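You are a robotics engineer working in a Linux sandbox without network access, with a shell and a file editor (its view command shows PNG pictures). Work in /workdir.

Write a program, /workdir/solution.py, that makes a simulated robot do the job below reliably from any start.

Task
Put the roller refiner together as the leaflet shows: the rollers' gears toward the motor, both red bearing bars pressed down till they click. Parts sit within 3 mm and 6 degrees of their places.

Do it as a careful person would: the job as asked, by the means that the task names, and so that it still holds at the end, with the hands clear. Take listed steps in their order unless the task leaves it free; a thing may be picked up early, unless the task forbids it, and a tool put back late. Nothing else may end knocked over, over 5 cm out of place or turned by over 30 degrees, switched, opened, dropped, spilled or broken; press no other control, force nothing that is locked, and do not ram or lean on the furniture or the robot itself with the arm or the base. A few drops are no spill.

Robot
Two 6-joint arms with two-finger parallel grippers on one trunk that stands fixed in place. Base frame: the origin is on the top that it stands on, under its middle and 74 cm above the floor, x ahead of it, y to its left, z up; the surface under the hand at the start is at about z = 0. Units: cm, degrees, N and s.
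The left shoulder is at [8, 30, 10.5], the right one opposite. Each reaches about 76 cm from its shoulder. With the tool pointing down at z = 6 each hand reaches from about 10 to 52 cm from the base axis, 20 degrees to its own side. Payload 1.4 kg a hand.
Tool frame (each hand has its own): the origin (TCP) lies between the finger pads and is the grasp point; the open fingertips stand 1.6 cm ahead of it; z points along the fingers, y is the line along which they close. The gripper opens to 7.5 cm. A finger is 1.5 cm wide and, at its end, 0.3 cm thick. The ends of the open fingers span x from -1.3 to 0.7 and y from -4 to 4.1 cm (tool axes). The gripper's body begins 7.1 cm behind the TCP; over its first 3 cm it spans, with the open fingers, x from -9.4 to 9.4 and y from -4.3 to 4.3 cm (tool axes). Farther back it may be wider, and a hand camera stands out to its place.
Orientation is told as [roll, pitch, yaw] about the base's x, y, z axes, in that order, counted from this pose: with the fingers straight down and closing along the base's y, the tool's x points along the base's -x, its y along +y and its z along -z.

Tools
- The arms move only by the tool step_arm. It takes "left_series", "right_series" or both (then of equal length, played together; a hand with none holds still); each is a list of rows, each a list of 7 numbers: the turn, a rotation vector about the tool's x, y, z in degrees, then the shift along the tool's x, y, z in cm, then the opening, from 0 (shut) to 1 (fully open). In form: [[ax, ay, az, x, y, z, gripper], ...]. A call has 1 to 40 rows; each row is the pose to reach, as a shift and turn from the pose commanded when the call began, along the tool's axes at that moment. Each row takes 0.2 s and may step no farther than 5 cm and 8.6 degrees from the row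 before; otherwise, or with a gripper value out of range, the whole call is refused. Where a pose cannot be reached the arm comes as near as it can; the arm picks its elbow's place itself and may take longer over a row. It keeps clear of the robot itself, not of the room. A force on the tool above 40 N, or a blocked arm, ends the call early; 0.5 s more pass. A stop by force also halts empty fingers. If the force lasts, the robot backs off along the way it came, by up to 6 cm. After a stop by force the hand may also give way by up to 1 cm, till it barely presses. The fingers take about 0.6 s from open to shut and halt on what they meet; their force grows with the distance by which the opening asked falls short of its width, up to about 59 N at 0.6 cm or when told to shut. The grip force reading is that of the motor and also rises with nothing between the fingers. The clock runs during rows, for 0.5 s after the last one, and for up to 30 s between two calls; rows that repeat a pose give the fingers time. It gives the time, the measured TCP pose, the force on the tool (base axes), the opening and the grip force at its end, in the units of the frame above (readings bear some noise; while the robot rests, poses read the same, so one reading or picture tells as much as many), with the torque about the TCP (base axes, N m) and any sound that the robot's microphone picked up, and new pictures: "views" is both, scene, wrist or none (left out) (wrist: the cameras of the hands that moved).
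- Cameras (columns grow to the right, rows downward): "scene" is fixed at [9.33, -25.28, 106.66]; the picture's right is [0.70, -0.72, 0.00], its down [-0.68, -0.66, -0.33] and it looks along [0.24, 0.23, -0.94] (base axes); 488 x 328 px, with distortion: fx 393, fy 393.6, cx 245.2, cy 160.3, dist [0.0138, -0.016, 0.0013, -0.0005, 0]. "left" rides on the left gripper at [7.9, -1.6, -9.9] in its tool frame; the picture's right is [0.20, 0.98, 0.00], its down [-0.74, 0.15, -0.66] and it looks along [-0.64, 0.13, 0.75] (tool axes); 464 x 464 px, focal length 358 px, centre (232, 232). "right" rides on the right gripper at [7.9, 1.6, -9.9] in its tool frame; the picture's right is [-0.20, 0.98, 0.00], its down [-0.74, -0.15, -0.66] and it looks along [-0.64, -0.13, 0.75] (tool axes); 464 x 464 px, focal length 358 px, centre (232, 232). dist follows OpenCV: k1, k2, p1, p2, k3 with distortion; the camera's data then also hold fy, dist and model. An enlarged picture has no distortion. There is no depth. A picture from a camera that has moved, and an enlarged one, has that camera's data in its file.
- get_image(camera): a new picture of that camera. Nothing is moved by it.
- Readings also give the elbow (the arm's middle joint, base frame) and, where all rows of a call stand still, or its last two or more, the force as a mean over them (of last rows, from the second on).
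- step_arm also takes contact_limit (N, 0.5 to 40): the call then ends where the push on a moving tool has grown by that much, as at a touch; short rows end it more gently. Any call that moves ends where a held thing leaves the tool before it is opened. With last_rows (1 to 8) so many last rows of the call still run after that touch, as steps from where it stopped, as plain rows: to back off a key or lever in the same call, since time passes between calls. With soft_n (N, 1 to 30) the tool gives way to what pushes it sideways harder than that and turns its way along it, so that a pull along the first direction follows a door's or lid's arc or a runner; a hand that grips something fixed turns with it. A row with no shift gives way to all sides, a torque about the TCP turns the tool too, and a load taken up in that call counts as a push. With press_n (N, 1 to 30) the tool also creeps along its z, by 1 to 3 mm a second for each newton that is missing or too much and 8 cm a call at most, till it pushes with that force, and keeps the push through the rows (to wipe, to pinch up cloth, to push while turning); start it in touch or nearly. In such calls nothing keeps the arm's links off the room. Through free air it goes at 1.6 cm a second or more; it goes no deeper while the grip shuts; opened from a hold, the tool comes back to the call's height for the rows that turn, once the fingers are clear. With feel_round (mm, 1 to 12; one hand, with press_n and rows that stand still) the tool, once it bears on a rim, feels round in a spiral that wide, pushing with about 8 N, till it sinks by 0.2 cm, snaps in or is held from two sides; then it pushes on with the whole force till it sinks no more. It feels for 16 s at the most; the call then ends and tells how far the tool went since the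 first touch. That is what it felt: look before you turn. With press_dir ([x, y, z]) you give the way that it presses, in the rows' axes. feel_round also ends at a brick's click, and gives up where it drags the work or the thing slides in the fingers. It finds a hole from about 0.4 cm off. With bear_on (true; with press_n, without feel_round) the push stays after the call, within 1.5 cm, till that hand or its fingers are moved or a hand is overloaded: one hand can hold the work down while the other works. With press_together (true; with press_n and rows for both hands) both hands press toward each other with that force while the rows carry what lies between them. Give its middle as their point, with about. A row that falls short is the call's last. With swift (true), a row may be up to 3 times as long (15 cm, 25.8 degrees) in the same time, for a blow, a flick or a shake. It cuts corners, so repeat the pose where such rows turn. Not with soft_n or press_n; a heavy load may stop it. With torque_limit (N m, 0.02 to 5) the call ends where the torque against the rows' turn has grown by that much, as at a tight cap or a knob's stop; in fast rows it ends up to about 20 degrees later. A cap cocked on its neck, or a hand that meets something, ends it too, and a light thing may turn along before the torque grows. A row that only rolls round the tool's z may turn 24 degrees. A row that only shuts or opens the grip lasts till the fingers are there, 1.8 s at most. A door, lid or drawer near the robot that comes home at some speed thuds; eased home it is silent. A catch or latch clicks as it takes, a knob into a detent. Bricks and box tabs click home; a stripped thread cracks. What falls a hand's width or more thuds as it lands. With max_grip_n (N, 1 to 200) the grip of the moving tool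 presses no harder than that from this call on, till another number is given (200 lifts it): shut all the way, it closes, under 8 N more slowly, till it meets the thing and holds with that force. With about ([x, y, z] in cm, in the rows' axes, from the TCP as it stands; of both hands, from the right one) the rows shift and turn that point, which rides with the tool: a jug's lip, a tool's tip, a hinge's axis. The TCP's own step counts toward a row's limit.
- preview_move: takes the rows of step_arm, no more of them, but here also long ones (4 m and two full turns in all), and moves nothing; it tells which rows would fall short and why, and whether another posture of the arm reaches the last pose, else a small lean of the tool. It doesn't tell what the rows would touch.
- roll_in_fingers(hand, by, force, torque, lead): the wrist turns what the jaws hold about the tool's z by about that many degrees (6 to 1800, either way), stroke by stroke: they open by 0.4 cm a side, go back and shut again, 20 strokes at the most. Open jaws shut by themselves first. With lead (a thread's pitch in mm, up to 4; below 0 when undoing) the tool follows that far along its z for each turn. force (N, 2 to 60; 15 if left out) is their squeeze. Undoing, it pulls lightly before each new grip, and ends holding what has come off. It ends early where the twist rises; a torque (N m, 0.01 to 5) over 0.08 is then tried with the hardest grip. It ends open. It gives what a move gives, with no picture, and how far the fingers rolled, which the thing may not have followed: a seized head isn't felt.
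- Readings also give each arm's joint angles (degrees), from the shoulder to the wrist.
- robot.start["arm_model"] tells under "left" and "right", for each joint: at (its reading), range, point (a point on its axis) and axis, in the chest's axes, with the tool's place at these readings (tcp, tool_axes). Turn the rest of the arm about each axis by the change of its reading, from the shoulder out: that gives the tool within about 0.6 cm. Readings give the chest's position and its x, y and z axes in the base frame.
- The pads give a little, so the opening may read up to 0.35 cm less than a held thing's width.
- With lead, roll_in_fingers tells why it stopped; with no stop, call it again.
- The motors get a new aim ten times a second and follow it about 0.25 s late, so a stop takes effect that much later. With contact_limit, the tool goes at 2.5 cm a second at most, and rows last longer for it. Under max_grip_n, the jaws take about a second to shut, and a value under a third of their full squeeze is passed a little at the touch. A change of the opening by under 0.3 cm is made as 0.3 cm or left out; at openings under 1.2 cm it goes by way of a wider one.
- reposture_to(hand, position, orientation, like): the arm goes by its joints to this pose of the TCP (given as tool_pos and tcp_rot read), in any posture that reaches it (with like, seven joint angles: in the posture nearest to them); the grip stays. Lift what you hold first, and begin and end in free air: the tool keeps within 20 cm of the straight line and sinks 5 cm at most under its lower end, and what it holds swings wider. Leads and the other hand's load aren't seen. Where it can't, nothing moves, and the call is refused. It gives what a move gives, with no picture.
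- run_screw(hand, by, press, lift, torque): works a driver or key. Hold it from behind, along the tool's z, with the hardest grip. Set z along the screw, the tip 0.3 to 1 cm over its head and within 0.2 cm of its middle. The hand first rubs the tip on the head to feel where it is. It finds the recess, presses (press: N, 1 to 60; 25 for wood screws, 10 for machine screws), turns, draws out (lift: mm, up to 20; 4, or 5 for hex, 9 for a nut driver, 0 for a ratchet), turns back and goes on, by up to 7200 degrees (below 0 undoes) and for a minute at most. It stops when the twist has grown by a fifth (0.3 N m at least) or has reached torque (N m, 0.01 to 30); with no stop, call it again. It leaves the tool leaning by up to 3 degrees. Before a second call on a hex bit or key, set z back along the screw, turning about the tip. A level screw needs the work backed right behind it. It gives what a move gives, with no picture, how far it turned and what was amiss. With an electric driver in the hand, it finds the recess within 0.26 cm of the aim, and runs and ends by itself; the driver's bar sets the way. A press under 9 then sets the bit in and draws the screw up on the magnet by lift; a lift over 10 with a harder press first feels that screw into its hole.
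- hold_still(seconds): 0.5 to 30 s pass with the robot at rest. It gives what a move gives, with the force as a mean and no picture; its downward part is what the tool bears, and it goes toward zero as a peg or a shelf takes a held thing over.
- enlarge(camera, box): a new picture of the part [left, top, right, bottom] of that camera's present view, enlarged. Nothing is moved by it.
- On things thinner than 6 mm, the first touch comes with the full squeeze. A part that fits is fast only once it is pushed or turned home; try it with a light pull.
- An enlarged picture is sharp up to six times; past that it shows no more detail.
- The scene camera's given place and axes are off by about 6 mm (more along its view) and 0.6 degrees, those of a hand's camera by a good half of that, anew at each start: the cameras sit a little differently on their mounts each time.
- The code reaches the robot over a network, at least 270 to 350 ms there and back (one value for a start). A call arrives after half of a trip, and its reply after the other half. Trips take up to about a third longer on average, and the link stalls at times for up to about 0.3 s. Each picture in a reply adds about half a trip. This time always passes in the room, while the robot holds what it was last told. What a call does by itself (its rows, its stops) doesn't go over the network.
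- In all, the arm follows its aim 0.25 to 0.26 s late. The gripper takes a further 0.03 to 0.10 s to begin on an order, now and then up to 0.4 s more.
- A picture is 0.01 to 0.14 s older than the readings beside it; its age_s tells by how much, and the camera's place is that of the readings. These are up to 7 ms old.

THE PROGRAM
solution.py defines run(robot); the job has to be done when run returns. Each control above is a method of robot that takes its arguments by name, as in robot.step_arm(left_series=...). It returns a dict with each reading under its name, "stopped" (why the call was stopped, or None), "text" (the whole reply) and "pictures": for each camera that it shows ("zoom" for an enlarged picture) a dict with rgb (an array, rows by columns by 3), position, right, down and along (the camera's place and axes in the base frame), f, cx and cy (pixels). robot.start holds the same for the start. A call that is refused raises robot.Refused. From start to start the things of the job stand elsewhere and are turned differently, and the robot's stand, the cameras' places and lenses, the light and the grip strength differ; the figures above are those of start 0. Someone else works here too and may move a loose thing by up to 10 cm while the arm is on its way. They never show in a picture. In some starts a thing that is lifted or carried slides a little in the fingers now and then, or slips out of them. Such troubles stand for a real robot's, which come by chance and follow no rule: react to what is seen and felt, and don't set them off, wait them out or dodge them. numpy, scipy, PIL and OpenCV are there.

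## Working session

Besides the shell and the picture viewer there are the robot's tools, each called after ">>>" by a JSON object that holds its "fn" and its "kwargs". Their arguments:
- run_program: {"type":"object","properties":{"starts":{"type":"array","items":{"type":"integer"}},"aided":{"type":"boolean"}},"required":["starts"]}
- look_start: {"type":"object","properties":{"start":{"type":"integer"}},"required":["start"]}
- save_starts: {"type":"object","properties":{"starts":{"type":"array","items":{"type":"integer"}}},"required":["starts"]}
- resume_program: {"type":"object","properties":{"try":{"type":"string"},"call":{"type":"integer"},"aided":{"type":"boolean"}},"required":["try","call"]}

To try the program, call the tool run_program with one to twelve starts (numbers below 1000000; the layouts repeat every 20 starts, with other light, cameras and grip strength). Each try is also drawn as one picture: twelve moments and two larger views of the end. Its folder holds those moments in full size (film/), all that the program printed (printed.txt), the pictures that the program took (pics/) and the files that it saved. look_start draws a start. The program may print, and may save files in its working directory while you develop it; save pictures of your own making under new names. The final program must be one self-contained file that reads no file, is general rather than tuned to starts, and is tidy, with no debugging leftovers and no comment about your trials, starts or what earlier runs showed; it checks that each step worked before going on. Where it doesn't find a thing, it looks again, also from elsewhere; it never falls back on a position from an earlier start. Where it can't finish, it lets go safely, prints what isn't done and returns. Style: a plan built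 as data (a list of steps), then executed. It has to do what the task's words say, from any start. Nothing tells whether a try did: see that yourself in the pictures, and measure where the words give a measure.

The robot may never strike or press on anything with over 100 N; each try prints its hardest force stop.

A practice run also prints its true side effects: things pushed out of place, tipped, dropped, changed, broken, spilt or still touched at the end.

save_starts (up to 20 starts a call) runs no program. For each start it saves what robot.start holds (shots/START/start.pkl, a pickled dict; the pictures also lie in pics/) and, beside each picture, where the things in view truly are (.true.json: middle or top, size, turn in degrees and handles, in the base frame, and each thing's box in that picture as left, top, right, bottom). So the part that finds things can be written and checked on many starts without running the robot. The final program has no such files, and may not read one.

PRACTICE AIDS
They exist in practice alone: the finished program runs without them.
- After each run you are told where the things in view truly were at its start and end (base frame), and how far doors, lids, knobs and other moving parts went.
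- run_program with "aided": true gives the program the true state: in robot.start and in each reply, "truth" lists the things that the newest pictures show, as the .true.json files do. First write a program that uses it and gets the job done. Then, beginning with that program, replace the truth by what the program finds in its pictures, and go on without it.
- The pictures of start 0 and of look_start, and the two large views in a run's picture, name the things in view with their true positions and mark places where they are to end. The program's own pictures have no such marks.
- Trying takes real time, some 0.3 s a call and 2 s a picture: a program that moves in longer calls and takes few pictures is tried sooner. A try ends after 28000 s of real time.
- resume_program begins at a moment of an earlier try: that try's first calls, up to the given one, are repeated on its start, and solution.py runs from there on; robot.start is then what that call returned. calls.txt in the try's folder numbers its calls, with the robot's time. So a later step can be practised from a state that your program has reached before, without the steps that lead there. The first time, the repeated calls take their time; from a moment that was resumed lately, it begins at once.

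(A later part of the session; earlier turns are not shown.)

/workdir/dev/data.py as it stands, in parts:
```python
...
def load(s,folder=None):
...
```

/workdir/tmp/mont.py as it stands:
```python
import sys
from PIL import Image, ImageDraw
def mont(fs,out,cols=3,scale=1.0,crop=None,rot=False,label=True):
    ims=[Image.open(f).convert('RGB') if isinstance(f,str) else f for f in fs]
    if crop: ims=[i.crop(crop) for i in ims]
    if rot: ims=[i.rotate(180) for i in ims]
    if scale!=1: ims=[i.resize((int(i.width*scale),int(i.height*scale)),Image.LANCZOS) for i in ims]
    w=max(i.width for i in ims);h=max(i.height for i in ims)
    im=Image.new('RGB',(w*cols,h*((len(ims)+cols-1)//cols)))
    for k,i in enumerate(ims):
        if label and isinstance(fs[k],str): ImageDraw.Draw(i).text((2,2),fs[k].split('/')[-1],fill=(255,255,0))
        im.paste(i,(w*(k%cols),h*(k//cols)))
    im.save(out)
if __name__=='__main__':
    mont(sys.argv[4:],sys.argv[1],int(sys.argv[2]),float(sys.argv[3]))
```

```bash
cd /workdir; cat dev/src/65_*.py dev/src/70_*.py
```

```text
# ---------------------------------------------------------- finding things

SURE, LIKELY, FAINT = 10, 5.5, 4


def survey(cell):
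    """Calibrates the cameras and arms on the refiner, and finds the leaflet and the parts."""
    cell.refiner = None
    for arm in cell.arms:
        arm.resync(arm.solve(shift(z=2) @ arm.tool()))
        cell.park(arm)
    views = cell.scan(work_area(), 2)
    guesses = find_board(views)
    target = np.mean([carry(T, [REFINER.middle])[0] for T in guesses], axis=0)
    close = [view for arm in cell.arms[::-1] for view in cell.look_at(arm, target, (24, 36), 5)]
    views += close
    for arm in cell.arms:
        calibrate_mount(arm, [view for view in views if view.arm is arm])
    for reach in (70, 20):
        for view in close:
            view.update()
        fits, guess = max((([sight_refiner(view, T, reach) for view in close], T) for T in guesses),
                          key=lambda entry: sum(fit.score for fit in entry[0]))
        sightings = [(view, inv(view.camera) @ fit.pose) for view, fit in zip(close, fits) if fit.score > 0.25]
        if min(sum(view.arm is arm for view, _ in sightings) for arm in cell.arms) < 3:
            raise Setback("the refiner isn't seen well")
        guesses = [calibrate(cell.arms, sightings, guess)]
    for view in views:
        view.update()
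    cell.refiner, foot = guesses[0], find_leaflet(views, guesses[0])
    cell.leaflet = (BACKDROP, cell.refiner @ shift(x=18.5)) if foot is None else (LEAFLET, foot)
    cell.parts = [Part(kind) for kind in (ROLLER, ROLLER, ROLLER, BAR, BAR, HOPPER, PAN, CHUTE)]
    for part in cell.parts:
        spot(cell, part, views)


def nearest_arm(cell, point):
    return cell.arms[int(point[Y] < 0)]


def spot(cell, part, views):
    """Looks for a part on the table and on the refiner; takes a closer look where the views leave a doubt."""
    def candidates(area, floor, count):
        return [(place, floor) for place in itertools.islice(patches(kind, views, area, others[2:]), count)]

    kind, others, best, found = part.kind, cell.scenery(part), Fit(None), None
    table = grid((-4, cell.refiner[X, 3] + 25), (-72, 54), 0.5, 3.5 if kind is ROLLER else 1.8)
    on_top = grid(*(cell.refiner[:2, 3:] + (-16, 16)), 0.5, WALL_TOP + 2)
    for candidate in candidates(table, 0.7, 8) + candidates(on_top, WALL_TOP + 0.7, 2):
        fit = recognise(kind, *candidate, views, others)
        if fit.worth > best.worth:
            best, found = fit, candidate
        if best.worth > SURE:
            break
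    if LIKELY / 2 < best.worth <= SURE:
        place = carry(best.pose, [kind.patch])[0]
        views = views + cell.look_at(nearest_arm(cell, place), place, (20, 28), 2)
        best = recognise(kind, place, found[1], views, others)
    part.pose = best.pose if best.worth > LIKELY else None


def find(cell, part):
    """Looks for a lost part round where it last was, and then everywhere."""
    area = work_area()
    near = [] if part.last is None else [area[norm(area[:, :2] - part.last[:2], axis=1) < 15]]
    for points in near + [area]:
        if part.pose is None and len(points):
            spot(cell, part, cell.scan(points, 2))


def lose(part, T):
    part.pose, part.seat, part.last = None, None, T[:3, 3]


def sight_part(views, part, T, others):
    """The fit of a part that the last of some close views should show about at a pose."""
    turns = pose(p=T[:3, 3]) @ spin(Z, np.array([0, -5, 5])) @ pose(T[:3, :3])
    fit = sight(views[-1], part.kind.shape, turns, 30, leeway(2, 0.3), others)
    if len(views) > 1:
        both = max((track(views, part.kind.shape, guess, leeway(2, 0.3), others) for guess in (T, fit.pose)),
                   key=lambda fit: fit.worth)
        return both if both.score > 0.7 * fit.score else fit
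    return fit


def refit(views, shape, guesses, others):
    """Fits a part near the first guess; a looser fit counts only where the views clearly favour it."""
    near = track(views, shape, guesses[0], leeway(0.8, 0.12), others, 6)
    far = max((track(views, shape, T, leeway(2.5, 0.35), others, 14) for T in guesses), key=lambda fit: fit.worth)
    return far if far.worth > near.worth + 0.5 else near


def slid(view, part, hold):
    """The poses that best suit a held part in its own hand's view, had it slid between the pads."""
    pad = shift(z=TIP - PAD)
    x, z, pitch = box(np.linspace(-1.4, 1.4, 5), np.linspace(0, 2.1, 4), np.arange(-24, 25, 4)).T
    poses = view.tool @ pad @ spin(Y, pitch) @ shift(x, 0, z) @ inv(hold @ pad)
    return [T for _, T in view.search(part.kind.shape, poses, 12)[:3]]


def seat_error(kind, T, seat):
    """How far a pose is beside and off the height of a seat, and the angle to the nearest alike pose."""
    error = np.subtract(*carry(np.array([T, seat]), [kind.shape.middle])[:, 0])
    return np.array([norm(error[:2]), abs(error[Z]), apart(seat @ kind.alike, T)[1].min()])


def is_in(kind, T, seat):
    return (seat_error(kind, T, seat) < (*kind.play, 4.5)).all()


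def anchored(cell, views):
    """The views that show the refiner, with their cameras placed by it."""
    result, loads = [], [load for arm in cell.arms for load in arm.solids()[4:]]
    for view in views:
        fit = sight_refiner(view, cell.refiner, 25, cell.lying() + loads)
        if fit.worth > LIKELY:
            view.place(cell.refiner @ inv(fit.pose) @ view.camera)
            view.slip = 0.4
            result.append(view)
    return result


def gauge(cell, part, views, guesses):
    """The fit of a part on or over the refiner, from poses that are unsure along the first view."""
    if not views:
        return Fit(guesses[0])
    ray = unit(guesses[-1][:3, 3] - views[0].camera[:3, 3])
    guesses = guesses + [shift(*depth * ray) @ guesses[-1] for depth in (-0.5, 0.5)]
    return refit(views, part.kind.shape, guesses, cell.scenery(part))


def sits(cell, part, seat, eyes=()):
    """Whether a part that lies about at a seat is in it. Where there is a doubt, more views decide."""
    goal, views = cell.refiner @ seat, anchored(cell, map(cell.picture, eyes))
    middle = carry(goal, [part.kind.shape.middle])[0]
    for arm in (None, nearest_arm(cell, middle), cell.other(nearest_arm(cell, middle))):
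        if arm:
            views += anchored(cell, cell.look_at(arm, middle, (20, 28), 2))
        fit = gauge(cell, part, views, [part.pose])
        if len(views) > 1 and fit.worth > FAINT and is_in(part.kind, fit.pose, goal):
            part.pose, part.seat = goal, seat
            return True
    lose(part, goal)
    if fit.worth > LIKELY:
        part.pose = fit.pose
    return False


# ---------------------------------------------------------- choosing grips

CLEAR_HEIGHT, MEETING_BACK, HAND_OVER_COST, SET_DOWN_COST = 13.5, 6.0, 8, 50


def back_off(tool):
    """The tool's pose when it has backed out along its own axis, clear of what lies about."""
    distance = (CLEAR_HEIGHT - tool[..., Z, 3]) / np.maximum(-tool[..., Z, Z], 0.5)
    return tool @ shift(z=-np.clip(distance, 2.5, 7.5))


def openings(grip):
    return np.unique(np.clip(grip.width + np.array([0.8, 1.4, 2.4]), 1.3, FULL_OPENING))[::-1]


def cost_of_room(degrees):
    return np.where(degrees > 1.5, (np.maximum(12 - degrees, 0) / 7) ** 2, np.inf)


def cost_of_gap(gap):
    return (max(0.8 - gap, 0) / 0.3) ** 2 if gap > 0.05 else np.inf


@dataclass
class Stance:
    """How a hand stands at a site: which of the part's alike poses it takes, and how wide it opens."""
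    cost: float = np.inf
    pose: np.ndarray = None
    opening: float = 0.0


class Site:
    """A pose of a part, at which a hand is to take it up or set it down, straight up or down."""

    def __init__(self, cell, part, T):
        self.cell, self.shape = cell, part.kind.shape
        self.poses, self.obstacles = T @ part.kind.alike, cell.obstacles(part)
        on_refiner = ENVELOPE.distance(carry(inv(cell.refiner) @ T, self.shape.points)).min() < 0
        clear = BOARD_TOP + PIN_TOP + 1.2 if on_refiner else LOOSE_TOP + 1.2
        self.lift = max(clear - carry(T, self.shape.corners)[:, Z].min(), 2)
        self.stance = functools.cache(self.stance)

    def postures(self, arm, tools):
        return arm.solve(np.array([tools, back_off(tools), shift(z=self.lift) @ tools]))

    def strain(self, arm, grip):
        """What the arm's limits, the hand's lean and reaching over the part cost, for each alike pose."""
        tools = self.poses @ grip.tool
        lean = np.degrees(np.arccos(np.clip(-tools[:, Z, Z], -1, 1)))
        beyond = np.maximum(arm.side * (self.poses - tools)[:, Y, 3] - 4, 0)
        return cost_of_room(slack(self.postures(arm, tools)).min(0)) + (lean / 50) ** 2 + beyond / 3

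    def stance(self, arm, grip):
        best, strain = Stance(), self.strain(arm, grip)
        for k in np.argsort(strain):
            if strain[k] >= best.cost:
                break
            tool = self.poses[k] @ grip.tool
            gap = clearance(hand(tool, grip.width), self.obstacles, 0.8)
            if strain[k] + cost_of_gap(gap) >= best.cost:
                continue
            for height in (1.5, self.lift / 2, self.lift):
                gap = clearance(hand(shift(z=height) @ tool, grip.width), self.obstacles, gap)
            gap = min(gap, self.cell.gaps(arm, self.postures(arm, tool), only_links=True).min() / 2)
            way_in = between(tool, back_off(tool), [0, 0.15, 0.5, 1])
            for opening in openings(grip):
                if strain[k] + cost_of_gap(gap) >= best.cost:
                    break
                hands = [solid for T in way_in for solid in hand(T, opening)]
                least = clearance(hands, self.obstacles + [(self.shape, self.poses[k])], gap)
                if strain[k] + cost_of_gap(least) < best.cost:
                    best = Stance(strain[k] + cost_of_gap(least), self.poses[k], opening)
        return best

    def options(self, arm, grips):
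        """The grips that work here, as (cost, grip), the best first."""
        costs = [(grip.cost + self.cell.shunned[arm, grip] + self.stance(arm, grip).cost, grip) for grip in grips]
        return sorted((entry for entry in costs if entry[0] < np.inf), key=lambda entry: entry[0])


def seat_site(cell, part, seat):
    return Site(cell, part, shift(z=0.2) @ cell.refiner @ seat)


def free_site(cell, arm):
    """A free spot on the table or the board for an arm's load, near where both arms reach; or None."""
    part, shape, scenery = arm.load, arm.load.kind.shape, cell.scenery()
    spots = cell.random.uniform((12, -45, 0), (38, 45, 360), (1500, 3))
    for (x, y, yaw), (rest, _) in itertools.product(sorted(spots, key=lambda s: norm(s[:2] - (17, 0))), part.kind.rests):
        T = shift(x, y, -carry(rest, shape.corners)[:, Z].min()) @ spin(Z, yaw) @ rest
        if BOARD.distance(carry(inv(cell.refiner) @ T, shape.points)).min() < 0.5:
            T = shift(z=BOARD_TOP) @ T
        if clearance([(shape, T)], scenery[:1] + scenery[2:], 3) >= 3 and clearance([(shape, T)], scenery[1:2]) > 0.2:
            site = Site(cell, part, T)
            if site.stance(arm, arm.hold).cost < 12:
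                return site
    return None


@dataclass
class Meeting:
    """Where the giving arm holds a part out, and how the other takes it."""
    cost: float = np.inf
    posture: np.ndarray = None
    grip: Grip = None
    tool: np.ndarray = None


@functools.cache
def meeting_postures(cell, arm):
    """Postures in which an arm can hold a part out in front of the trunk, and what they cost."""
    count = 40000
    tools = pose(Rotation.random(count, cell.random).as_matrix(),
                 cell.random.uniform((15, -16, 14), (32, 16, 26), (count, 3)))
    postures = arm.solve(np.array([tools, tools @ shift(z=-MEETING_BACK)]))
    room = slack(postures).min(0)
    keep = np.flatnonzero(room > 5)
    keep = keep[np.minimum(*(cell.gaps(arm, q[keep]).min(1) for q in postures)) > 3]
    return postures[0, keep], cost_of_room(room[keep]) + tools[keep, Z, 3] / 20


def plan_meeting(cell, giver, hold, kind, options):
    """The best hand-over from a hold to one of the other arm's (cost, grip) options."""
    taker, best = cell.other(giver), Meeting()
    postures, posture_costs = meeting_postures(cell, giver)
    posture_costs = posture_costs + cell.random.uniform(0, 0.3, len(postures))
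    held_out = giver.tool(postures) @ inv(hold.tool)
    backs = shift(z=-np.array([0, 1.5, 3.5, MEETING_BACK]))
    for (cost, grip), alike in itertools.product(options, kind.alike):
        if cost + 1.5 >= best.cost:
            break
        tool = alike @ grip.tool
        taking = [solid for T in tool @ backs for solid in hand(T, openings(grip)[0])]
        leaving = [solid for T in hold.tool @ backs for solid in hand(T, openings(hold)[0])]
        gap = clearance(hand(tool, grip.width), leaving, 2)
        cost += cost_of_gap(clearance(hand(hold.tool, hold.width), taking, gap) / 2.5) if gap > 0.3 else np.inf
        if cost + 1 >= best.cost:
            continue
        reached = taker.solve(held_out @ tool @ backs[[0, -1], None])
        costs = cost + posture_costs + cost_of_room(slack(reached).min(0))
        for k in np.argsort(costs)[:40]:
            if costs[k] >= best.cost:
                break
            (a, a_radii), (b, b_radii) = giver.balls(postures[k]), taker.balls(reached[0, k])
            spans = cdist(a, b) - a_radii[:, None] - b_radii
            if min(spans[:LINK_BALLS].min(), spans[:, :LINK_BALLS].min(), cell.gaps(taker, reached[:, k]).min()) > 3:
                best = Meeting(costs[k], postures[k], grip, tool)
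    return best


@dataclass
class Pick:
    cost: float = np.inf
    part: Part = None
    arm: Arm = None
    grip: Grip = None
    site: Site = None


def plan_pick(cell, part, seat):
    """The arm and grip with which to pick a part up: to seat it, else to pass it on, else to lay it elsewhere."""
    kind, lying, site, best = part.kind, Site(cell, part, part.pose), seat_site(cell, part, seat), Pick()
    pairs = [(grip.cost + cell.shunned[arm, grip], arm, grip) for arm in cell.arms for grip in kind.grips]
    bounds = [cost + lying.strain(arm, grip).min() + site.strain(arm, grip).min() for cost, arm, grip in pairs]
    for k in np.argsort(bounds):
        cost, arm, grip = pairs[k]
        if bounds[k] < best.cost and cost + site.stance(arm, grip).cost < best.cost:
            cost += site.stance(arm, grip).cost + lying.stance(arm, grip).cost
            if cost < best.cost:
                best = Pick(cost, part, arm, grip, lying)
    if best.cost > HAND_OVER_COST + 3:
        picks = [(cost + HAND_OVER_COST, arm, grip) for arm in cell.arms for cost, grip in lying.options(arm, kind.grips)]
        for cost, arm, grip in sorted(picks, key=lambda entry: entry[0]):
            if cost + 2 < best.cost:
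                options = site.options(cell.other(arm), kind.grips)
                cost += min(plan_meeting(cell, arm, grip, kind, options).cost, SET_DOWN_COST)
                if cost < best.cost:
                    best = Pick(cost, part, arm, grip, lying)
    return best
```

```bash
cd /workdir; cat dev/src/80_*.py dev/src/90_*.py; cat dev/devrun.py; cat py; cat tr
```

```text
# ------------------------------------------------------------------ skills

HOVER = 2.6
SEARCH = [(0, 0), (0, 0), (0.2, 0), (-0.2, 0), (0, 0.2), (0, -0.2)]
CLICK_FORCES = (20, 27, 33)


def close_in(cell, arm, part, T, grip):
    """Steers an open hand onto a part by its camera, from where it stands backed off, and shuts it."""
    arm.way_out, lying, views, others = arm.tool(), part.pose is not None, [], cell.scenery(part)
    for tolerance in (0.25, 0.1):
        views.append(cell.picture(arm))
        views[-1].slip = 0.6
        fit = sight_part(views, part, T, others)
        if fit.worth < LIKELY:
            lose(part, T)
            raise Setback(f"the {part.kind.name} isn't where it was")
        distance, angle = apart(T, fit.pose, grip.tool[:3, 3])
        T = fit.pose
        if lying:
            part.pose = T
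            if distance > 1.2 or angle > 8:
                raise Setback(f"the {part.kind.name} lies a little differently")
        arm.settle(T @ grip.tool @ shift(z=-HOVER), tolerance)
    arm.approach(T @ grip.tool)
    opening, hold = arm.jaws, inv(T) @ arm.tool()
    arm.set_jaws(0)
    view = cell.picture(arm)
    fit = refit([view], part.kind.shape, [view.tool @ inv(centred(hold, grip))], others)
    if not arm.grips(grip.width) or fit.worth < FAINT:
        arm.set_jaws(opening)
        raise Setback(f"the fingers didn't close on the {part.kind.name} as they should")
    arm.load, arm.hold = part, Grip(inv(fit.pose) @ view.tool, grip.width)
    part.pose, part.seat, part.tries = None, None, 0


def centred(hold, grip):
    """A hold after the pads have pulled the part into their middle and in line with them."""
    off = inv(grip.tool) @ hold
    return grip.tool @ shift(off[X, 3], 0, off[Z, 3]) @ spin(Y, turn_of(off)[Y])


def check_hold(cell, arm):
    """Looks whether the load has slid in the fingers."""
    view, part = cell.picture(arm), arm.load
    if not arm.grips(arm.hold.width):
        raise Setback(f"the {part.kind.name} has slipped")
    guesses = [view.tool @ inv(arm.hold.tool)] + slid(view, part, arm.hold.tool)
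    fit = refit([view], part.kind.shape, guesses, cell.scenery())
    if fit.worth > FAINT:
        arm.hold = Grip(inv(fit.pose) @ view.tool, arm.hold.width)


def pick_up(cell, pick):
    part, arm, grip, stance = pick.part, pick.arm, pick.grip, pick.site.stance(pick.arm, pick.grip)
    cell.park(cell.other(arm))
    arm.jaws, part.pose = stance.opening, stance.pose
    cell.shunned[arm, grip] += 1
    cell.travel(arm, arm.solve(back_off(part.pose @ grip.tool)))
    close_in(cell, arm, part, part.pose, grip)
    cell.shunned[arm, grip] -= 1
    arm.way_out = shift(z=pick.site.lift) @ arm.tool()
    arm.withdraw()
    check_hold(cell, arm)


def hand_over(cell, giver, meeting):
    """Passes a part to the other hand."""
    part, taker, grip = giver.load, cell.other(giver), Grip(meeting.tool, meeting.grip.width)
    cell.park(taker)
    cell.shunned[taker, meeting.grip] += 1
    cell.travel(giver, meeting.posture)
    check_hold(cell, giver)
    T, taker.jaws = giver.tool() @ inv(giver.hold.tool), openings(grip)[0]
    cell.travel(taker, taker.solve(T @ grip.tool @ shift(z=-MEETING_BACK)))
    close_in(cell, taker, part, T, grip)
    cell.shunned[taker, meeting.grip] -= 1
    giver.load, giver.way_out, taker.way_out = None, giver.tool() @ shift(z=-MEETING_BACK), None
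    giver.relax()
    giver.set_jaws(openings(giver.hold)[0])
    giver.withdraw()
    cell.park(giver)
    check_hold(cell, taker)


class Insertion:
    """Lowers a held part onto its seat, gate by gate, as the cameras of both arms see it."""

    def __init__(self, cell, arm, site):
        self.cell, self.arm, self.part, self.kind, self.lift = cell, arm, arm.load, arm.load.kind, site.lift
        self.stance, self.hold = site.stance(arm, arm.hold), arm.hold.tool
        self.seat, self.eyes, self.worth = shift(z=-0.2) @ self.stance.pose, [arm], np.inf

    def tool_at(self, height, aside=(0, 0)):
        return shift(*aside, height) @ self.seat @ self.hold

    def measure(self):
        """The part's pose. The hold is reckoned from it, which takes in what the arm reads wrongly."""
        cell, arm = self.cell, self.arm
        views = anchored(cell, map(cell.picture, self.eyes))
        T, own = arm.tool() @ inv(self.hold), [view for view in views if view.arm is arm]
        fit = gauge(cell, self.part, views, [T] + [view.tool @ inv(arm.hold.tool) for view in own])
        if own and fit.worth < 0.8 * self.worth:
            fit = gauge(cell, self.part, views, [fit.pose] + slid(own[0], self.part, arm.hold.tool)[::-1])
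        if fit.worth < FAINT:
            if self.worth == np.inf:
                raise Setback(f"the {self.kind.name} isn't seen well over the refiner")
            return T
        self.hold, self.worth, before = inv(fit.pose) @ arm.tool(), fit.worth, arm.hold
        for view in own:
            arm.hold = Grip(inv(fit.pose) @ view.tool, before.width)
        if (np.array(apart(before.tool, arm.hold.tool)) > (1, 7)).any():
            raise Setback(f"the {self.kind.name} has slid in the fingers")
        return fit.pose

    def offsets(self, tool):
        """How far the part's corners are from where a pose of the tool would have them."""
        corners = carry(inv(self.hold), self.kind.shape.corners)
        return carry(self.arm.tool(), corners) - carry(tool, corners)

    def line_up(self, height, aside):
        for _ in range(3):
            self.measure()
            off = np.abs(self.offsets(self.tool_at(height, aside)) * (1, 1, 0.4)).max()
            if off > 0.1:
                self.arm.settle(self.tool_at(height, aside), 0.06)
            if off < 0.4:
                return

    def lower(self, high, low, aside):
        """Goes down in short steps; tells whether nothing held the part up."""
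        for height in np.linspace(high, low, int((high - low) / 1.1) + 2)[1:]:
            self.arm.approach(self.tool_at(height, aside))
            if self.offsets(self.tool_at(height))[:, Z].max() > 0.5:
                return False
        return True

    def run(self):
        cell, arm, gates = self.cell, self.arm, self.kind.gates
        cell.park(cell.other(arm))
        cell.travel(arm, arm.solve(self.tool_at(self.lift)))
        arm.settle(self.tool_at(self.lift), 0.3)
        way = [self.tool_at(gates[0]), self.tool_at(self.lift), self.tool_at(0), back_off(self.tool_at(0))]
        self.eyes += cell.watch(arm, np.array(way), self.kind.shape, shift(z=gates[0]) @ self.seat)
        heights = [self.lift, *gates, -0.3]
        for high, low in zip(heights, heights[1:]):
            for aside in SEARCH:
                self.line_up(high, aside)
                arm.way_out = self.tool_at(self.lift)
                free = self.lower(high, low, aside)
                if free if low > 0 else is_in(self.kind, self.measure(), self.seat):
                    break
                arm.approach(self.tool_at(high))
            else:
                raise Setback(f"the {self.kind.name} doesn't go in")


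def let_go(arm, T, opening):
    """Leaves the load at the pose where it rests, and backs out."""
    arm.load.pose, arm.load, arm.way_out = T, None, back_off(arm.tool())
    arm.relax()
    arm.set_jaws(opening)
    arm.withdraw()


def set_down(cell):
    """Lays what a hand holds on a free spot."""
    arm = cell.holder()
    if arm:
        site = free_site(cell, arm)
        if site is None:
            raise Setback(f"there is no free spot for the {arm.load.kind.name}")
        stance = site.stance(arm, arm.hold)
        cell.park(cell.other(arm))
        arm.way_out = None
        cell.travel(arm, arm.solve(shift(z=site.lift) @ stance.pose @ arm.hold.tool))
        check_hold(cell, arm)
        arm.way_out = arm.tool()
        arm.approach(shift(z=-0.2) @ stance.pose @ arm.hold.tool)
        let_go(arm, stance.pose, stance.opening)


def recover(cell):
    """Brings the arms into free air, and notes a part that has left the fingers."""
    for arm in cell.arms:
        if arm.load and arm.opening < max(arm.hold.width - 0.45, 0.08):
            lose(arm.load, arm.tool() @ inv(arm.hold.tool))
            arm.load = None
        arm.relax()
        if not arm.load and arm.jaws == 0:
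            arm.set_jaws(arm.opening + 1.5)
        arm.withdraw()
        arm.resync(arm.q)


def fetch(cell, parts, seat):
    """Picks up the one of some parts that is easiest to bring to a seat."""
    pick = min((plan_pick(cell, part, seat) for part in parts), key=lambda pick: pick.cost)
    if pick.arm is None:
        for part in parts:
            lose(part, part.pose)
        raise Setback(f"there is no way to grip the {parts[0].kind.name}")
    pick_up(cell, pick)


def seat_load(cell, seat):
    """Sets the held part into its seat, with the other hand if that one does it better."""
    arm = cell.holder()
    part, site, meeting = arm.load, seat_site(cell, arm.load, seat), Meeting()
    if site.stance(arm, arm.hold).cost > HAND_OVER_COST + 12:
        meeting = plan_meeting(cell, arm, arm.hold, part.kind, site.options(cell.other(arm), part.kind.grips))
    if meeting.cost < site.stance(arm, arm.hold).cost:
        hand_over(cell, arm, meeting)
        arm = cell.other(arm)
    part.tries += 1
    if site.stance(arm, arm.hold).pose is None or part.tries > 3:
        set_down(cell)
        raise Setback(f"the {part.kind.name} needs a new grip")
    insertion = Insertion(cell, arm, site)
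    insertion.run()
    let_go(arm, insertion.seat, insertion.stance.opening)
    if not sits(cell, part, seat, insertion.eyes):
        raise Setback(f"the {part.kind.name} doesn't sit right")


def fit_part(cell, kind, seat):
    """Gets a part of that kind into a seat, unless one is there already."""
    if cell.seated(seat):
        return
    if not cell.holder():
        parts = [part for part in cell.parts if part.kind is kind and part.seat is None]
        for part in parts:
            find(cell, part)
        parts = [part for part in parts if part.pose is not None]
        for part in parts:
            if (seat_error(kind, part.pose, cell.refiner @ seat) < (1, 1, 10)).all() and sits(cell, part, seat):
                return
        if not parts or any(part.pose is None for part in parts):
            raise Setback(f"the {kind.name} isn't to be seen")
        fetch(cell, parts, seat)
    seat_load(cell, seat)


def click_bar(cell, seat):
    """Presses on the middle of a bar with shut fingertips, harder each time, till it clicks."""
    fit_part(cell, BAR, seat)
    bar = cell.seated(seat)
    site = Site(cell, bar, bar.pose)
    options = [(cost, arm, grip) for arm in cell.arms for cost, grip in site.options(arm, PRESSES)]
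    if not options:
        raise Setback("there is no way to press the bar")
    _, arm, grip = min(options, key=lambda option: option[0])
    tool, clicks = site.stance(arm, grip).pose @ grip.tool, arm.clicks
    cell.shunned[arm, grip] += 1
    cell.park(cell.other(arm))
    arm.jaws = 0
    cell.travel(arm, arm.solve(back_off(tool)))
    arm.way_out = arm.tool()
    arm.settle(shift(z=0.5) @ tool, 0.2)
    for view in anchored(cell, [cell.picture(arm)]):
        tool = arm.tool() @ inv(view.tool) @ tool
    arm.settle(shift(z=0.3) @ tool, 0.1)
    arm.approach(shift(z=-0.7) @ tool)
    arm.relax()
    for force in CLICK_FORCES:
        if arm.clicks == clicks:
            arm.push(force)
    arm.withdraw()
    if arm.clicks == clicks:
        bars = sum(part.kind is BAR and part.seat is not None for part in cell.parts)
        if not sits(cell, bar, seat, [arm]) or sum(arm.clicks for arm in cell.arms) < bars:
            raise Setback("the bar hasn't clicked")


def clear_hands(cell):
    for arm in cell.arms:
        cell.park(arm)


# -------------------------------------------------------------------- plan

ACROSS = spin(Z, 90)
BACK_BAR, FRONT_BAR = (shift(x=x, z=WALL_TOP) @ ACROSS for x in (WALL_X, -WALL_X))
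PLAN = [
    ("look over the table", survey, ()),
    ("set the pan between the walls", fit_part, (PAN, shift(z=1.3) @ ACROSS)),
    ("lay a roller into the slots on the chute's side", fit_part, (ROLLER, shift(y=-SLOT_PITCH, z=5.6))),
    ("lay a roller into the middle slots", fit_part, (ROLLER, shift(z=5.6))),
    ("lay a roller into the last slots", fit_part, (ROLLER, shift(y=SLOT_PITCH, z=5.6))),
    ("set a bar on the motor's wall", fit_part, (BAR, BACK_BAR)),
    ("press that bar till it clicks", click_bar, (BACK_BAR,)),
    ("set a bar on the front wall", fit_part, (BAR, FRONT_BAR)),
    ("press that bar till it clicks", click_bar, (FRONT_BAR,)),
    ("set the hopper on the tall pins", fit_part, (HOPPER, shift(y=SLOT_PITCH / 2, z=7.75) @ ACROSS)),
    ("set the chute on the low pins", fit_part, (CHUTE, shift(y=-9.2, z=4.6) @ inv(ACROSS))),
    ("take the hands away", clear_hands, ()),
]
ATTEMPTS = 10


def carry_out(cell, action, arguments):
    """Does a step, trying again after each setback; tells whether it is done."""
    for attempt in range(ATTEMPTS):
        try:
            if attempt:
                recover(cell)
            action(cell, *arguments)
            return True
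        except (Setback, cell.robot.Refused) as setback:
            print("  setback:", setback)
    return False


def run(robot):
    cell = Cell(robot)
    for k, (text, action, arguments) in enumerate(PLAN):
        print("Step:", text)
        if not carry_out(cell, action, arguments):
            for action in (recover, set_down, clear_hands):
                carry_out(cell, action, ())
            print("Not done:", "; ".join(step[0] for step in PLAN[k:]))
            return
    print("The refiner is put together.")
"""dev instrumentation: runs main with a trace (trace.txt) and records of the fits (log.pkl)"""
import sys,time,traceback,functools,builtins,pickle
import numpy as np, wrap
np.set_printoptions(precision=2,suppress=True,linewidth=220)
def shapes(m):
    d={k:v for k,v in vars(m).items() if isinstance(v,m.Shape)};d.update({k:v.shape for k,v in vars(m).items() if isinstance(v,m.Kind)});d['F-1']=m.FINGERS[-1];d['F1']=m.FINGERS[1];return d
def run(robot,m,body=None):
    r=wrap.Logger(robot);tr=open('trace.txt','w');recs=[];N={id(v):k for k,v in shapes(m).items()};state={'depth':0}
    def say(*a):builtins.print(f'[{len(r.log)-1}]',*a,file=tr,flush=True)
    def both(*a):builtins.print(*a);say('##',*a)
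    m.print=both
    pic=m.Cell.picture
    def picture(c,arm):
        v=pic(c,arm);v.index=len(r.log)-1;state['cell']=c;return v
    m.Cell.picture=picture
    track=m.track;last=[]
    def track2(views,shape,T,freedom,others=(),reach=8,**k):
        f=track(views,shape,T,freedom,others,reach,**k);last.append((f,views,shape,T,others));return f
    m.track=track2
    def rec(tag,f,views,shape,T,others):
        recs.append(dict(tag=tag,views=[(v.index,v.arm.name,v.camera,v.arm.mount,v.opening,[(N[id(s)],P) for s,P in v.blinds],v.slip) for v in views],shape=N[id(shape)],guess=T,pose=f.pose,score=f.score,worth=f.worth,others=[(N[id(s)],P) for s,P in others]))
        cam=views[0].camera if views else np.eye(4);d=m.carry(f.pose,[shape.middle])[0]-m.carry(T,[shape.middle])[0]
        say(f'   fit#{len(recs)-1} {tag} {N[id(shape)]} score {f.score:.2f} worth {f.worth:.1f} moved',d,m.turn_of(f.pose@m.inv(T)).round(1))
    def fitted(name):
        g=getattr(m,name)
        def h(*a,**k):
            top=state['depth']==0;state['depth']+=1
            if top:last.clear()
            out=None
            try:out=g(*a,**k);return out
            finally:
                state['depth']-=1
                if top and last:
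                    same=[x for x in last if x[0] is out] or [max(last,key=lambda x:x[0].worth)];b=same[0];rec(name,b[0],b[1],b[2],last[0][3],b[4])
        setattr(m,name,h)
    for n in('sight_refiner','sight_part','refit','gauge','recognise'):fitted(n)
    def mover(name):
        g=getattr(m.Arm,name)
        def h(a,T,*x,**k):
            d0=m.apart(a.tool(),T)[0];top=not state.get('in');state['in']=True;n0=len(r.log)
            try:g(a,T,*x,**k)
            finally:
                if top:state['in']=False;say(f'  {a.name[0]} {name}{len(r.log)-n0} {d0:.2f} to',T[:3,3],'err',a.tool()[:3,3]-T[:3,3],f'{m.apart(a.tool(),T)[1]:.2f}deg F',a.force.round(),*(['sag',a.sag] if name=='settle' else []))
        setattr(m.Arm,name,h)
    mover('approach');mover('settle')
    NAMES={'roller':'refiner roller','bar':'bearing bar','hopper':'feed hopper','pan':'drip pan','chute':'take-off chute'}
    def truth_of(kind,p):
        c=state['cell'];L=r.log[-1][2].get('truth',[])
        R=state['R']=[t for t in L if t['name']=='roller refiner'] or state.get('R');P=[t for t in L if t['name']==NAMES[kind.name]]
        if not R or not P:return ''
        Tr=m.shift(*R[0]['centre'][:2])@m.spin(2,R[0]['yaw']+90)@m.shift(-3.1,.6,.9);f=lambda t:m.carry(m.inv(Tr),[t['centre']])[0]
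        t=min(P,key=lambda t:m.norm(f(t)-p));return f"true {f(t)} yaw {t['yaw']-R[0]['yaw']:.0f} tilt {t['tilt']}"
    g0=m.gauge
    def gauge(c,part,views,T):
        f=g0(c,part,views,T);P=m.inv(c.refiner)@f.pose;p=m.carry(P,[part.kind.shape.middle])[0]
        say('      at',p,f'yaw {np.degrees(np.arctan2(P[1,0],P[0,0])):.1f} up',np.degrees(P[2,:2]).round(1),truth_of(part.kind,p));return f
    m.gauge=gauge
    g1=m.refit;KIND={id(v.shape):v for v in vars(m).values() if isinstance(v,m.Kind)}
    def refit(views,shape,*a):
        top=state['depth']==0;f=g1(views,shape,*a)
        if top:
            P=m.inv(state['cell'].refiner)@f.pose;p=m.carry(P,[shape.middle])[0];h=m.carry(m.inv(views[0].tool)@f.pose,[shape.middle])[0]
            say('      at',p,f'yaw {np.degrees(np.arctan2(P[1,0],P[0,0])):.1f} up',np.degrees(P[2,:2]).round(1),truth_of(KIND[id(shape)],p),'inhand',h)
        return f
    m.refit=refit
    def traced(obj,name,fmt):
        g=getattr(obj,name)
        def h(*a,**k):
            t=time.process_time();out=g(*a,**k);say(name,fmt(out,*a),f'{time.process_time()-t:.1f}s');return out
        setattr(obj,name,h)
    traced(m.Cell,'travel',lambda o,c,a,q:f'{a.name} to {a.tool(q)[:3,3]} qerr {a.q-q}')
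    traced(m.Cell,'watch',lambda o,c,a,*x:f'{len(o)} camera {(c.other(a).tool()@c.other(a).mount)[:3,3]-c.refiner[:3,3]} own {(a.tool()@a.mount)[:3,3]-c.refiner[:3,3]}')
    traced(m.Arm,'set_jaws',lambda o,a,w:f'{a.name} {w:.2f} -> {a.opening:.2f}')
    traced(m,'plan_pick',lambda o,*a:f'{o.cost:.1f} {o.arm.name} g{o.part.kind.grips.index(o.grip)} open {o.site.stance(o.arm,o.grip).opening:.1f} part {o.part.pose[:3,3]}' if o.arm else 'none')
    traced(m.Arm,'push',lambda o,a,f:f'{a.name} {f} clicks {a.clicks} at {a.tool()[:3,3]} lean {np.degrees(np.arccos(-a.tool()[2,2])):.0f}')
    traced(m,'sits',lambda o,c,p,*a:f'{p.kind.name} {o}')
    traced(m,'spot',lambda o,c,p,*a:f'{p.kind.name} {p.pose is not None and p.pose[:3,3]}')
    traced(m,'set_down',lambda o,*a:'')
    traced(m,'hand_over',lambda o,c,g,me:f'{g.name} cost {me.cost:.1f}')
    try:(body or m.run)(r)
    except Exception:both(traceback.format_exc())
    finally:
        c=state.get('cell')
        r.save(recs=recs,cell=c and dict(refiner=c.refiner,leaflet=(N[id(c.leaflet[0])],c.leaflet[1]),arms=[(a.offset,a.base_error,a.mount) for a in c.arms]))
#!/bin/bash
cd /workdir; python3 dev/build.py; PYTHONPATH=$PYTHONPATH:/workdir/dev OMP_NUM_THREADS=1 OPENBLAS_NUM_THREADS=1 exec python3 "$@"
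#!/bin/bash
# tr RUN [from-pattern] : trace after the survey
f=$(ls -d /workdir/runs/$1*|head -1); awk -v p="${2:-Step: set the pan}" '$0~p{on=1} on' $f/trace.txt | sed -e 's/  */ /g' -e 's/\[ /[/g' -e 's/ \]/]/g' -e 's/sight_//' -e 's/score/s/' -e 's/worth/w/' | cut -c1-${3:-170}
```

```bash
cd /workdir; for s in 120 121 125 128 132; do echo == $s; ls runs/022_start$s | head; cat runs/022_start$s/printed.txt 2>/dev/null| tail -8; tail -3 runs/022_start$s/trace.txt; done; cat dev/wrap.py; cat dev/show.py; cat dev/events.py
```

```text
== 120
calls.txt
film
film.png
pics
printed.txt
solution.py
trace.txt
Step: look over the table
[74]    fit#46 recognise PAN score 0.18 worth 5.7 moved [-0.05 -0.3   1.06] [2.7 9.5 2.4]
[74]    fit#47 recognise PAN score 0.17 worth 2.0 moved [-0.4  -0.12 -1.1 ] [ 1.2 15.9 -0.3]
[74]    fit#48 recognise PAN score 0.10 worth -0.2 moved [2.09 0.59 2.8 ] [ 0.  -3.7 87.3]
== 121
pics
printed.txt
solution.py
trace.txt
Step: look over the table
[75]    fit#27 sight_refiner REFINER score 0.36 worth 17.3 moved [ 0.08 -0.02  0.22] [-0.3 -0.1 -0.1]
[75]    fit#28 sight_refiner REFINER score 0.33 worth 15.4 moved [0.09 0.04 0.01] [-0.   0.   0.2]
[75]    fit#29 sight_refiner REFINER score 0.38 worth 17.4 moved [-0.06  0.11  0.13] [ 0.2  0.2 -0.1]
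== 125
pics
printed.txt
solution.py
trace.txt
Step: look over the table
[72] spot roller [42.84 35.08  3.71] 1.1s
[72]    fit#33 recognise BAR score 0.53 worth 21.3 moved [-0.07 -0.09 -0.05] [-0.2 -0.2 -1.5]
[72] spot bar [ 49.1  -23.37   1.14] 32.3s
== 128
pics
printed.txt
solution.py
trace.txt
Step: look over the table
[72]    fit#36 recognise PAN score 0.30 worth 15.2 moved [ 0.06 -0.07 -0.04] [ 1.  -0.4 -0.7]
[72] spot pan [24.89 26.89  0.89] 1.4s
[72]    fit#37 recognise CHUTE score 0.15 worth 1.9 moved [-0.15  2.34 -1.56] [22.1 -1.9  7. ]
== 132
pics
printed.txt
solution.py
trace.txt
Step: look over the table
[72]    fit#31 recognise ROLLER score 0.36 worth 12.0 moved [-0.54 -0.04  1.02] [-1.3 -0.3 -0.3]
[72] spot roller [42.55 30.47  3.54] 2.0s
[72]    fit#32 recognise ROLLER score 0.32 worth 9.2 moved [-0.23  0.19  0.91] [ 0.3 -0.3  0.8]
import pickle,time,traceback,sys,os
class Logger:
    def __init__(s,robot):
        s._r=robot;s.start=robot.start;s.Refused=robot.Refused;s.log=[('start',{},robot.start)];s.t=time.time()
    def __getattr__(s,name):
        f=getattr(s._r,name)
        def call(**k):
            try:r=f(**k)
            except s.Refused as e:
                s.log.append((name,k,e.args));raise
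            s.log.append((name,k,r));return r
        return call
    def save(s,**extra):
        pickle.dump(dict(log=s.log,**extra),open('log.pkl','wb'))
        print('calls',len(s.log),'pics',sum(n in('get_image','enlarge') for n,_,_ in s.log),'real',round(time.time()-s.t),'cpu',round(time.process_time()))
class Diverged(BaseException):pass
class Replay:
    class Refused(Exception):pass
    def __init__(s,folder):
        s.data=pickle.load(open(folder+'/log.pkl','rb'));s.log=s.data['log'];s.start=s.log[0][2];s.i=0
    def __getattr__(s,name):
        def call(**k):
            s.i+=1
            if s.i>=len(s.log) or s.log[s.i][0]!=name:raise Diverged(s.i)
            r=s.log[s.i][2]
            if isinstance(r,tuple):raise s.Refused(*r)
            return r
        return call
"""show.py RUN [ids or a:b] [scale] [cols]: overlays of recorded fits -> tmp/m0.png"""
from data import *
import devrun,glob
def loadrun(run):
    f=glob.glob(f'/workdir/runs/{run}')[0] if 'start' in run else glob.glob(f'/workdir/runs/{run}_*')[0]
    r=wrap.Replay(f);c=m.Cell(r);S=devrun.shapes(m);d=r.data['cell']
    c.refiner=d['refiner'];c.leaflet=(S[d['leaflet'][0]],d['leaflet'][1])
    for a,x in zip(c.arms,d['arms']):a.offset,a.base_error,a.mount=x
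    return r,c,S
def mkview(r,c,index,name=None,camera=None,mount=None,opening=None,blinds=(),slip=1.5):
    name=r.log[index][1]['camera'];a=c.arms[name=='right']
    if opening is None:opening=next(x[2][name+'_opening'] for x in r.log[index::-1] if isinstance(x[2],dict) and name+'_opening' in x[2])
    a.opening=opening;v=m.View(a,r.log[index][2]['pictures'][name]);v.index=index;v.slip=slip;v.blinds=[(devrun.shapes(m)[n],P) for n,P in blinds]
    if camera is not None:v.place(camera)
    return v
def getrec(r,c,S,i):
    x=r.data['recs'][i];return [mkview(r,c,*v) for v in x['views']],S[x['shape']],x['guess'],x['pose'],[(S[n],P) for n,P in x['others']],x
if __name__=='__main__':
    r,c,S=loadrun(sys.argv[1]);ids=[]
    for t in sys.argv[2].split(','):
        ids+=list(range(*map(int,t.split(':')))) if ':' in t else [int(t)]
    sc=float(sys.argv[3]) if len(sys.argv)>3 else 1.2;ims=[];by={}
    for i in ids:
        if i>=len(r.data['recs']):break
        V,sh,G,P,O,x=getrec(r,c,S,i)
        for v in V[:2]:by.setdefault(v.index,[]).append((v,sh,P,O,i,x))
    for k,L in by.items():
        v=L[0][0];im=cv2.resize(v.rgb,None,fx=sc,fy=sc,interpolation=cv2.INTER_CUBIC)
        for j,(v,sh,P,O,i,x) in enumerate(L):
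            col=[(255,255,0),(0,255,255),(255,0,255)][j%3]
            for p in (v.outline(sh,P,O,1200).pixels+.5)*sc-.5:cv2.circle(im,tuple((p*16).round().astype(int)),8,col,-1,cv2.LINE_AA,4)
            cv2.putText(im,f"#{i} [{k}] {x['shape']} {x['score']:.2f}",(4,int(440*sc)-18*j),0,.5,col,1,cv2.LINE_AA)
        ims.append(Image.fromarray(im))
    sheet(ims,int(sys.argv[4]) if len(sys.argv)>4 else min(3,len(ims)))
from data import *
import re
for f in sorted(glob.glob('runs/'+sys.argv[1]+'*/log.pkl')):
    for i,(n,k,rep) in enumerate(pickle.load(open(f,'rb'))['log']):
        if isinstance(rep,dict) and n!='get_image' and 'text' in rep:
            for l in rep['text'].split('\n'):
                if not re.match(r'(left|right)[_ ](tool|tcp|wrist|moment|open|grasp|joint|elbow|mean)|time|chest|truth',l):print(f[5:-8],i,l[:200])
        if isinstance(rep,tuple):print(f[5:-8],i,'REFUSED',n,rep)
```

```bash
cd /workdir; cat runs/022_start135/printed.txt; ./tr 022_start135 "Step: set a bar on the front" | head -70
```

```text
Step: look over the table
Step: set the pan between the walls
  setback: the pan lies a little differently
  setback: the pan lies a little differently
  setback: the fingers didn't close on the pan as they should
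  setback: the fingers didn't close on the pan as they should
  setback: the pan lies a little differently
Step: lay a roller into the slots on the chute's side
Step: lay a roller into the middle slots
Step: lay a roller into the last slots
Step: set a bar on the motor's wall
Step: press that bar till it clicks
Step: set a bar on the front wall
  setback: the right arm was stopped: out of reach
  setback: the right arm finds no free way
  setback: the right arm finds no free way
  setback: the right arm was stopped: out of reach
  setback: the right arm was stopped: out of reach
  setback: the right arm was stopped: out of reach
  setback: the right arm finds no free way
  setback: the right arm was stopped: out of reach
  setback: the right arm finds no free way
  setback: the right arm finds no free way
Not done: set a bar on the front wall; press that bar till it clicks; set the hopper on the tall pins; set the chute on the low pins; take the hands away
calls 519 pics 135 real 2345 cpu 256
[437] ## Step: set a bar on the front wall
[437] plan_pick 13.2 right g57 open 2.5 part [4.71 -13.94 0.62] 1.8s
[438] travel left to [25.8 43.1 26.02] qerr [-0.38 0.08 -0.06 -0.22 0.22 0.02] 0.0s
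[439] travel right to [9.41 -17.15 9.46] qerr [0.06 0.19 -0.66 -0.04 0.29 0.21] 0.0s
[440] fit#190 part BAR s 0.65 w 13.3 moved [-0.45 -0.04 -0.03] [-1.1 2.6 -0.5]
[442] r settle2 5.34 to [9.11 -17.28 4.39] err [0.04 -0.06 -0.11] 0.29deg F [1. 0. -1.] sag [0.2 -0.06 -0.2 0.14 -0.06 -0.02]
[443] fit#191 part BAR s 0.60 w 19.1 moved [0.02 0.03 0.12] [2. -1.4 -0.2]
[445] r settle2 0.25 to [9.03 -17.4 4.49] err [-0.04 0.07 0.14] 0.46deg F [0. -0. 0.] sag [-0.08 0.34 -0.06 0. -0.04 -0.21]
[446] r approach1 2.74 to [8.98 -17.43 1.89] err [0.01 0.25 2.23] 0.21deg F [1. 1. 2.]
[446] ## setback: the right arm was stopped: out of reach
[448] set_jaws left 1.50 -> 1.50 0.0s
[451] r approach1 5.64 to [9.61 -16.93 9.69] err [-0.06 -0.39 -0.38] 1.53deg F [1. -2. -1.]
[452] plan_pick 13.6 right g63 open 2.5 part [4.28 -13.96 0.7] 2.2s
[452] ## setback: the right arm finds no free way
[456] plan_pick 14.6 right g63 open 2.5 part [4.28 -13.96 0.7] 2.3s
[456] ## setback: the right arm finds no free way
[460] plan_pick 15.1 right g57 open 2.5 part [4.28 -13.96 0.7] 2.1s
[461] travel right to [9.13 -17.36 9.39] qerr [0.28 0.18 -0.48 -0. 0.34 0.14] 0.0s
[462] fit#192 part BAR s 0.66 w 13.8 moved [0.03 0.04 -0.01] [-1.2 1.1 -0.4]
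[464] r settle2 5.07 to [9.1 -17.31 4.47] err [0.06 0.03 -0.07] 0.24deg F [2. -1. -0.] sag [-0.08 -0.1 -0.07 0.19 -0.17 -0.21]
[465] fit#193 part BAR s 0.59 w 19.1 moved [-0.06 0.01 0.03] [0.7 -1. 0.4]
[467] r settle2 0.21 to [9.01 -17.31 4.54] err [-0.09 -0.02 0.07] 0.32deg F [0. -0. -1.] sag [-0.11 -0.01 0.01 -0.09 0.02 -0.42]
[468] r approach1 2.67 to [8.95 -17.36 1.94] err [0.02 0.21 1.99] 0.38deg F [2. 0. 2.]
[468] ## setback: the right arm was stopped: out of reach
[472] r approach1 5.63 to [9.25 -17.23 9.54] err [-0.02 -0.26 -0.18] 0.81deg F [2. -2. -2.]
[473] plan_pick 15.3 right g58 open 1.9 part [4.25 -13.91 0.73] 2.3s
[474] travel right to [11.61 -18.74 8.9] qerr [0.66 -0.31 -0.3 0.06 0.55 0.65] 0.0s
[475] fit#194 part BAR s 0.68 w 14.0 moved [-0.19 -0.09 0.01] [-1.6 0.8 -0.4]
[477] r settle2 4.98 to [9.91 -17.99 4.36] err [0.04 0.01 0.1] 0.34deg F [0. 0. 0.] sag [-0.03 0.21 0.18 -0.25 -0.11 -0.32]
[478] fit#195 part BAR s 0.61 w 18.7 moved [0.01 -0.04 0.08] [-2.8 2.4 0.2]
[480] r settle2 0.21 to [10.08 -17.84 4.39] err [-0.03 -0.02 -0.09] 0.45deg F [-2. -1. -1.] sag [0.03 -0.04 0.05 -0.02 -0.03 0.16]
[481] r approach1 2.51 to [9.13 -17.61 1.98] err [0.39 -0.16 0.98] 0.37deg F [1. -1. 1.]
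[481] ## setback: the right arm was stopped: out of reach
[485] r approach1 6.45 to [11.66 -18.74 8.95] err [-0.2 0.06 -0.14] 0.26deg F [0. 0. -1.]
[486] plan_pick 15.5 right g57 open 2.5 part [4.07 -14.04 0.85] 3.8s
[487] travel right to [9.42 -16.7 9.49] qerr [-0.62 0.21 0.58 -0.27 -0.42 -0.53] 0.0s
[488] fit#196 part BAR s 0.54 w 11.2 moved [0.11 -0.04 -0.] [3.6 -1.4 -0.2]
[490] r settle2 4.80 to [9.04 -17.46 4.52] err [-0.1 -0.02 0.02] 0.16deg F [1. -1. 1.] sag [0. 0. 0. 0. 0. 0.]
[490] ## setback: the right arm was stopped: out of reach
[494] r approach1 4.80 to [9.36 -16.81 9.26] err [-0.03 -0.25 -0.39] 1.47deg F [0. -2. -2.]
[495] plan_pick 15.7 right g63 open 2.5 part [4.18 -14.08 0.82] 2.5s
[495] ## setback: the right arm finds no free way
[499] plan_pick 16.3 right g51 open 2.5 part [4.18 -14.08 0.82] 2.5s
[501] travel right to [11.77 -18.85 8.81] qerr [0.54 0.11 -0.45 -0.07 -0.32 0.16] 0.9s
[502] fit#197 part BAR s 0.67 w 16.5 moved [0.11 0.45 -0.13] [2.3 -2.4 -0.]
[504] r settle2 5.13 to [10.06 -17.81 4.19] err [0.05 -0.01 0.3] 0.40deg F [2. 1. 1.] sag [0. 0. 0. 0. 0. 0.]
[504] ## setback: the right arm was stopped: out of reach
[508] r approach1 4.85 to [11.69 -18.59 8.99] err [0.03 -0.22 -0.37] 0.54deg F [-2. 0. -2.]
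[509] plan_pick 16.2 right g62 open 3.5 part [4.29 -13.63 0.67] 2.3s
[509] ## setback: the right arm finds no free way
[513] plan_pick 16.3 right g58 open 1.9 part [4.29 -13.63 0.67] 2.3s
[513] ## setback: the right arm finds no free way
[517] set_down 0.0s
[518] travel right to [25.61 -42.93 25.98] qerr [0.44 -0.24 0.72 0.21 -0.21 0.11] 0.0s
[518] ## Not done: set a bar on the front wall; press that bar till it clicks; set the hopper on the tall pins; set the chute on the low pins; take the hands away
```

```bash
cd /workdir; ./py dev/events.py 022_start135 | cut -c1-330; ./py - <<'E'
from data import *
L=pickle.load(open('runs/022_start135/log.pkl','rb'))['log']
print(L[446][2]['text'])
E
```

```text
022_start135 436 heard: snap
022_start135 446 right hand out of reach, approached as far as the arm can: row 2 (row 2: the arm would meet the robot's body; short by 0.4 cm and 0.0 degrees)
022_start135 468 right hand out of reach, approached as far as the arm can: row 3 (row 3: the arm would meet the robot's body; short by 0.3 cm and 0.0 degrees)
022_start135 481 right hand out of reach, approached as far as the arm can: row 6 (row 6: the arm would meet the robot's body; short by 0.5 cm and 0.0 degrees)
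022_start135 490 right hand out of reach, approached as far as the arm can: row 1 (row 1: the arm would meet the robot's body; short by 0.4 cm and 1.0 degrees)
022_start135 504 right hand out of reach, approached as far as the arm can: row 1 (row 1: the arm would meet the robot's body; short by 0.8 cm and 3.0 degrees)
time: 1127.2
left_tool_pos: [25.7, 43.65, 27.21]
left_tcp_rot: [-0.2, -40.2, 34.8]
left_wrist_force: [0.6, -0.4, 0.3]
left_moment: [0.02, -0.01, 0.0]
left_opening: 0.0
left_grasp_force: 41.6
left_joint angles: [-34.9, -25.0, 0.0, 95.1, 69.7, 89.8, 0.0]
left_elbow: [-1.49, 24.83, 34.41]
right_tool_pos: [7.85, -15.73, 4.71]
right_tcp_rot: [3.0, 2.5, -34.1]
right_wrist_force: [1.4, 0.6, 2.0]
right_moment: [0.0, 0.08, 0.0]
right_opening: 2.49
right_grasp_force: 0.0
right_joint angles: [62.3, -35.6, 0.0, 147.3, 65.0, 87.9, 96.5]
right_elbow: [-0.21, -41.8, 31.99]
right hand out of reach, approached as far as the arm can: row 2 (row 2: the arm would meet the robot's body; short by 0.4 cm and 0.0 degrees)
right joints allow a turn about the tool's z of: [0.0, -100.0]
chest position: [0.0, 0.0, 10.5]
chest axes: [[1.0, 0.0, 0.0], [0.0, 1.0, 0.0], [0.0, 0.0, 1.0]]
```

```bash
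cd /workdir; ./py dev/show.py 022_start135 190,191,194,195 1.0 4; ls runs/022_start135/film
```

```text
00_0s.png
01_50s.png
02_80s.png
03_130s.png
04_215s.png
05_321s.png
06_448s.png
07_559s.png
08_773s.png
09_1057s.png
10_1175s.png
11_1354s.png
```

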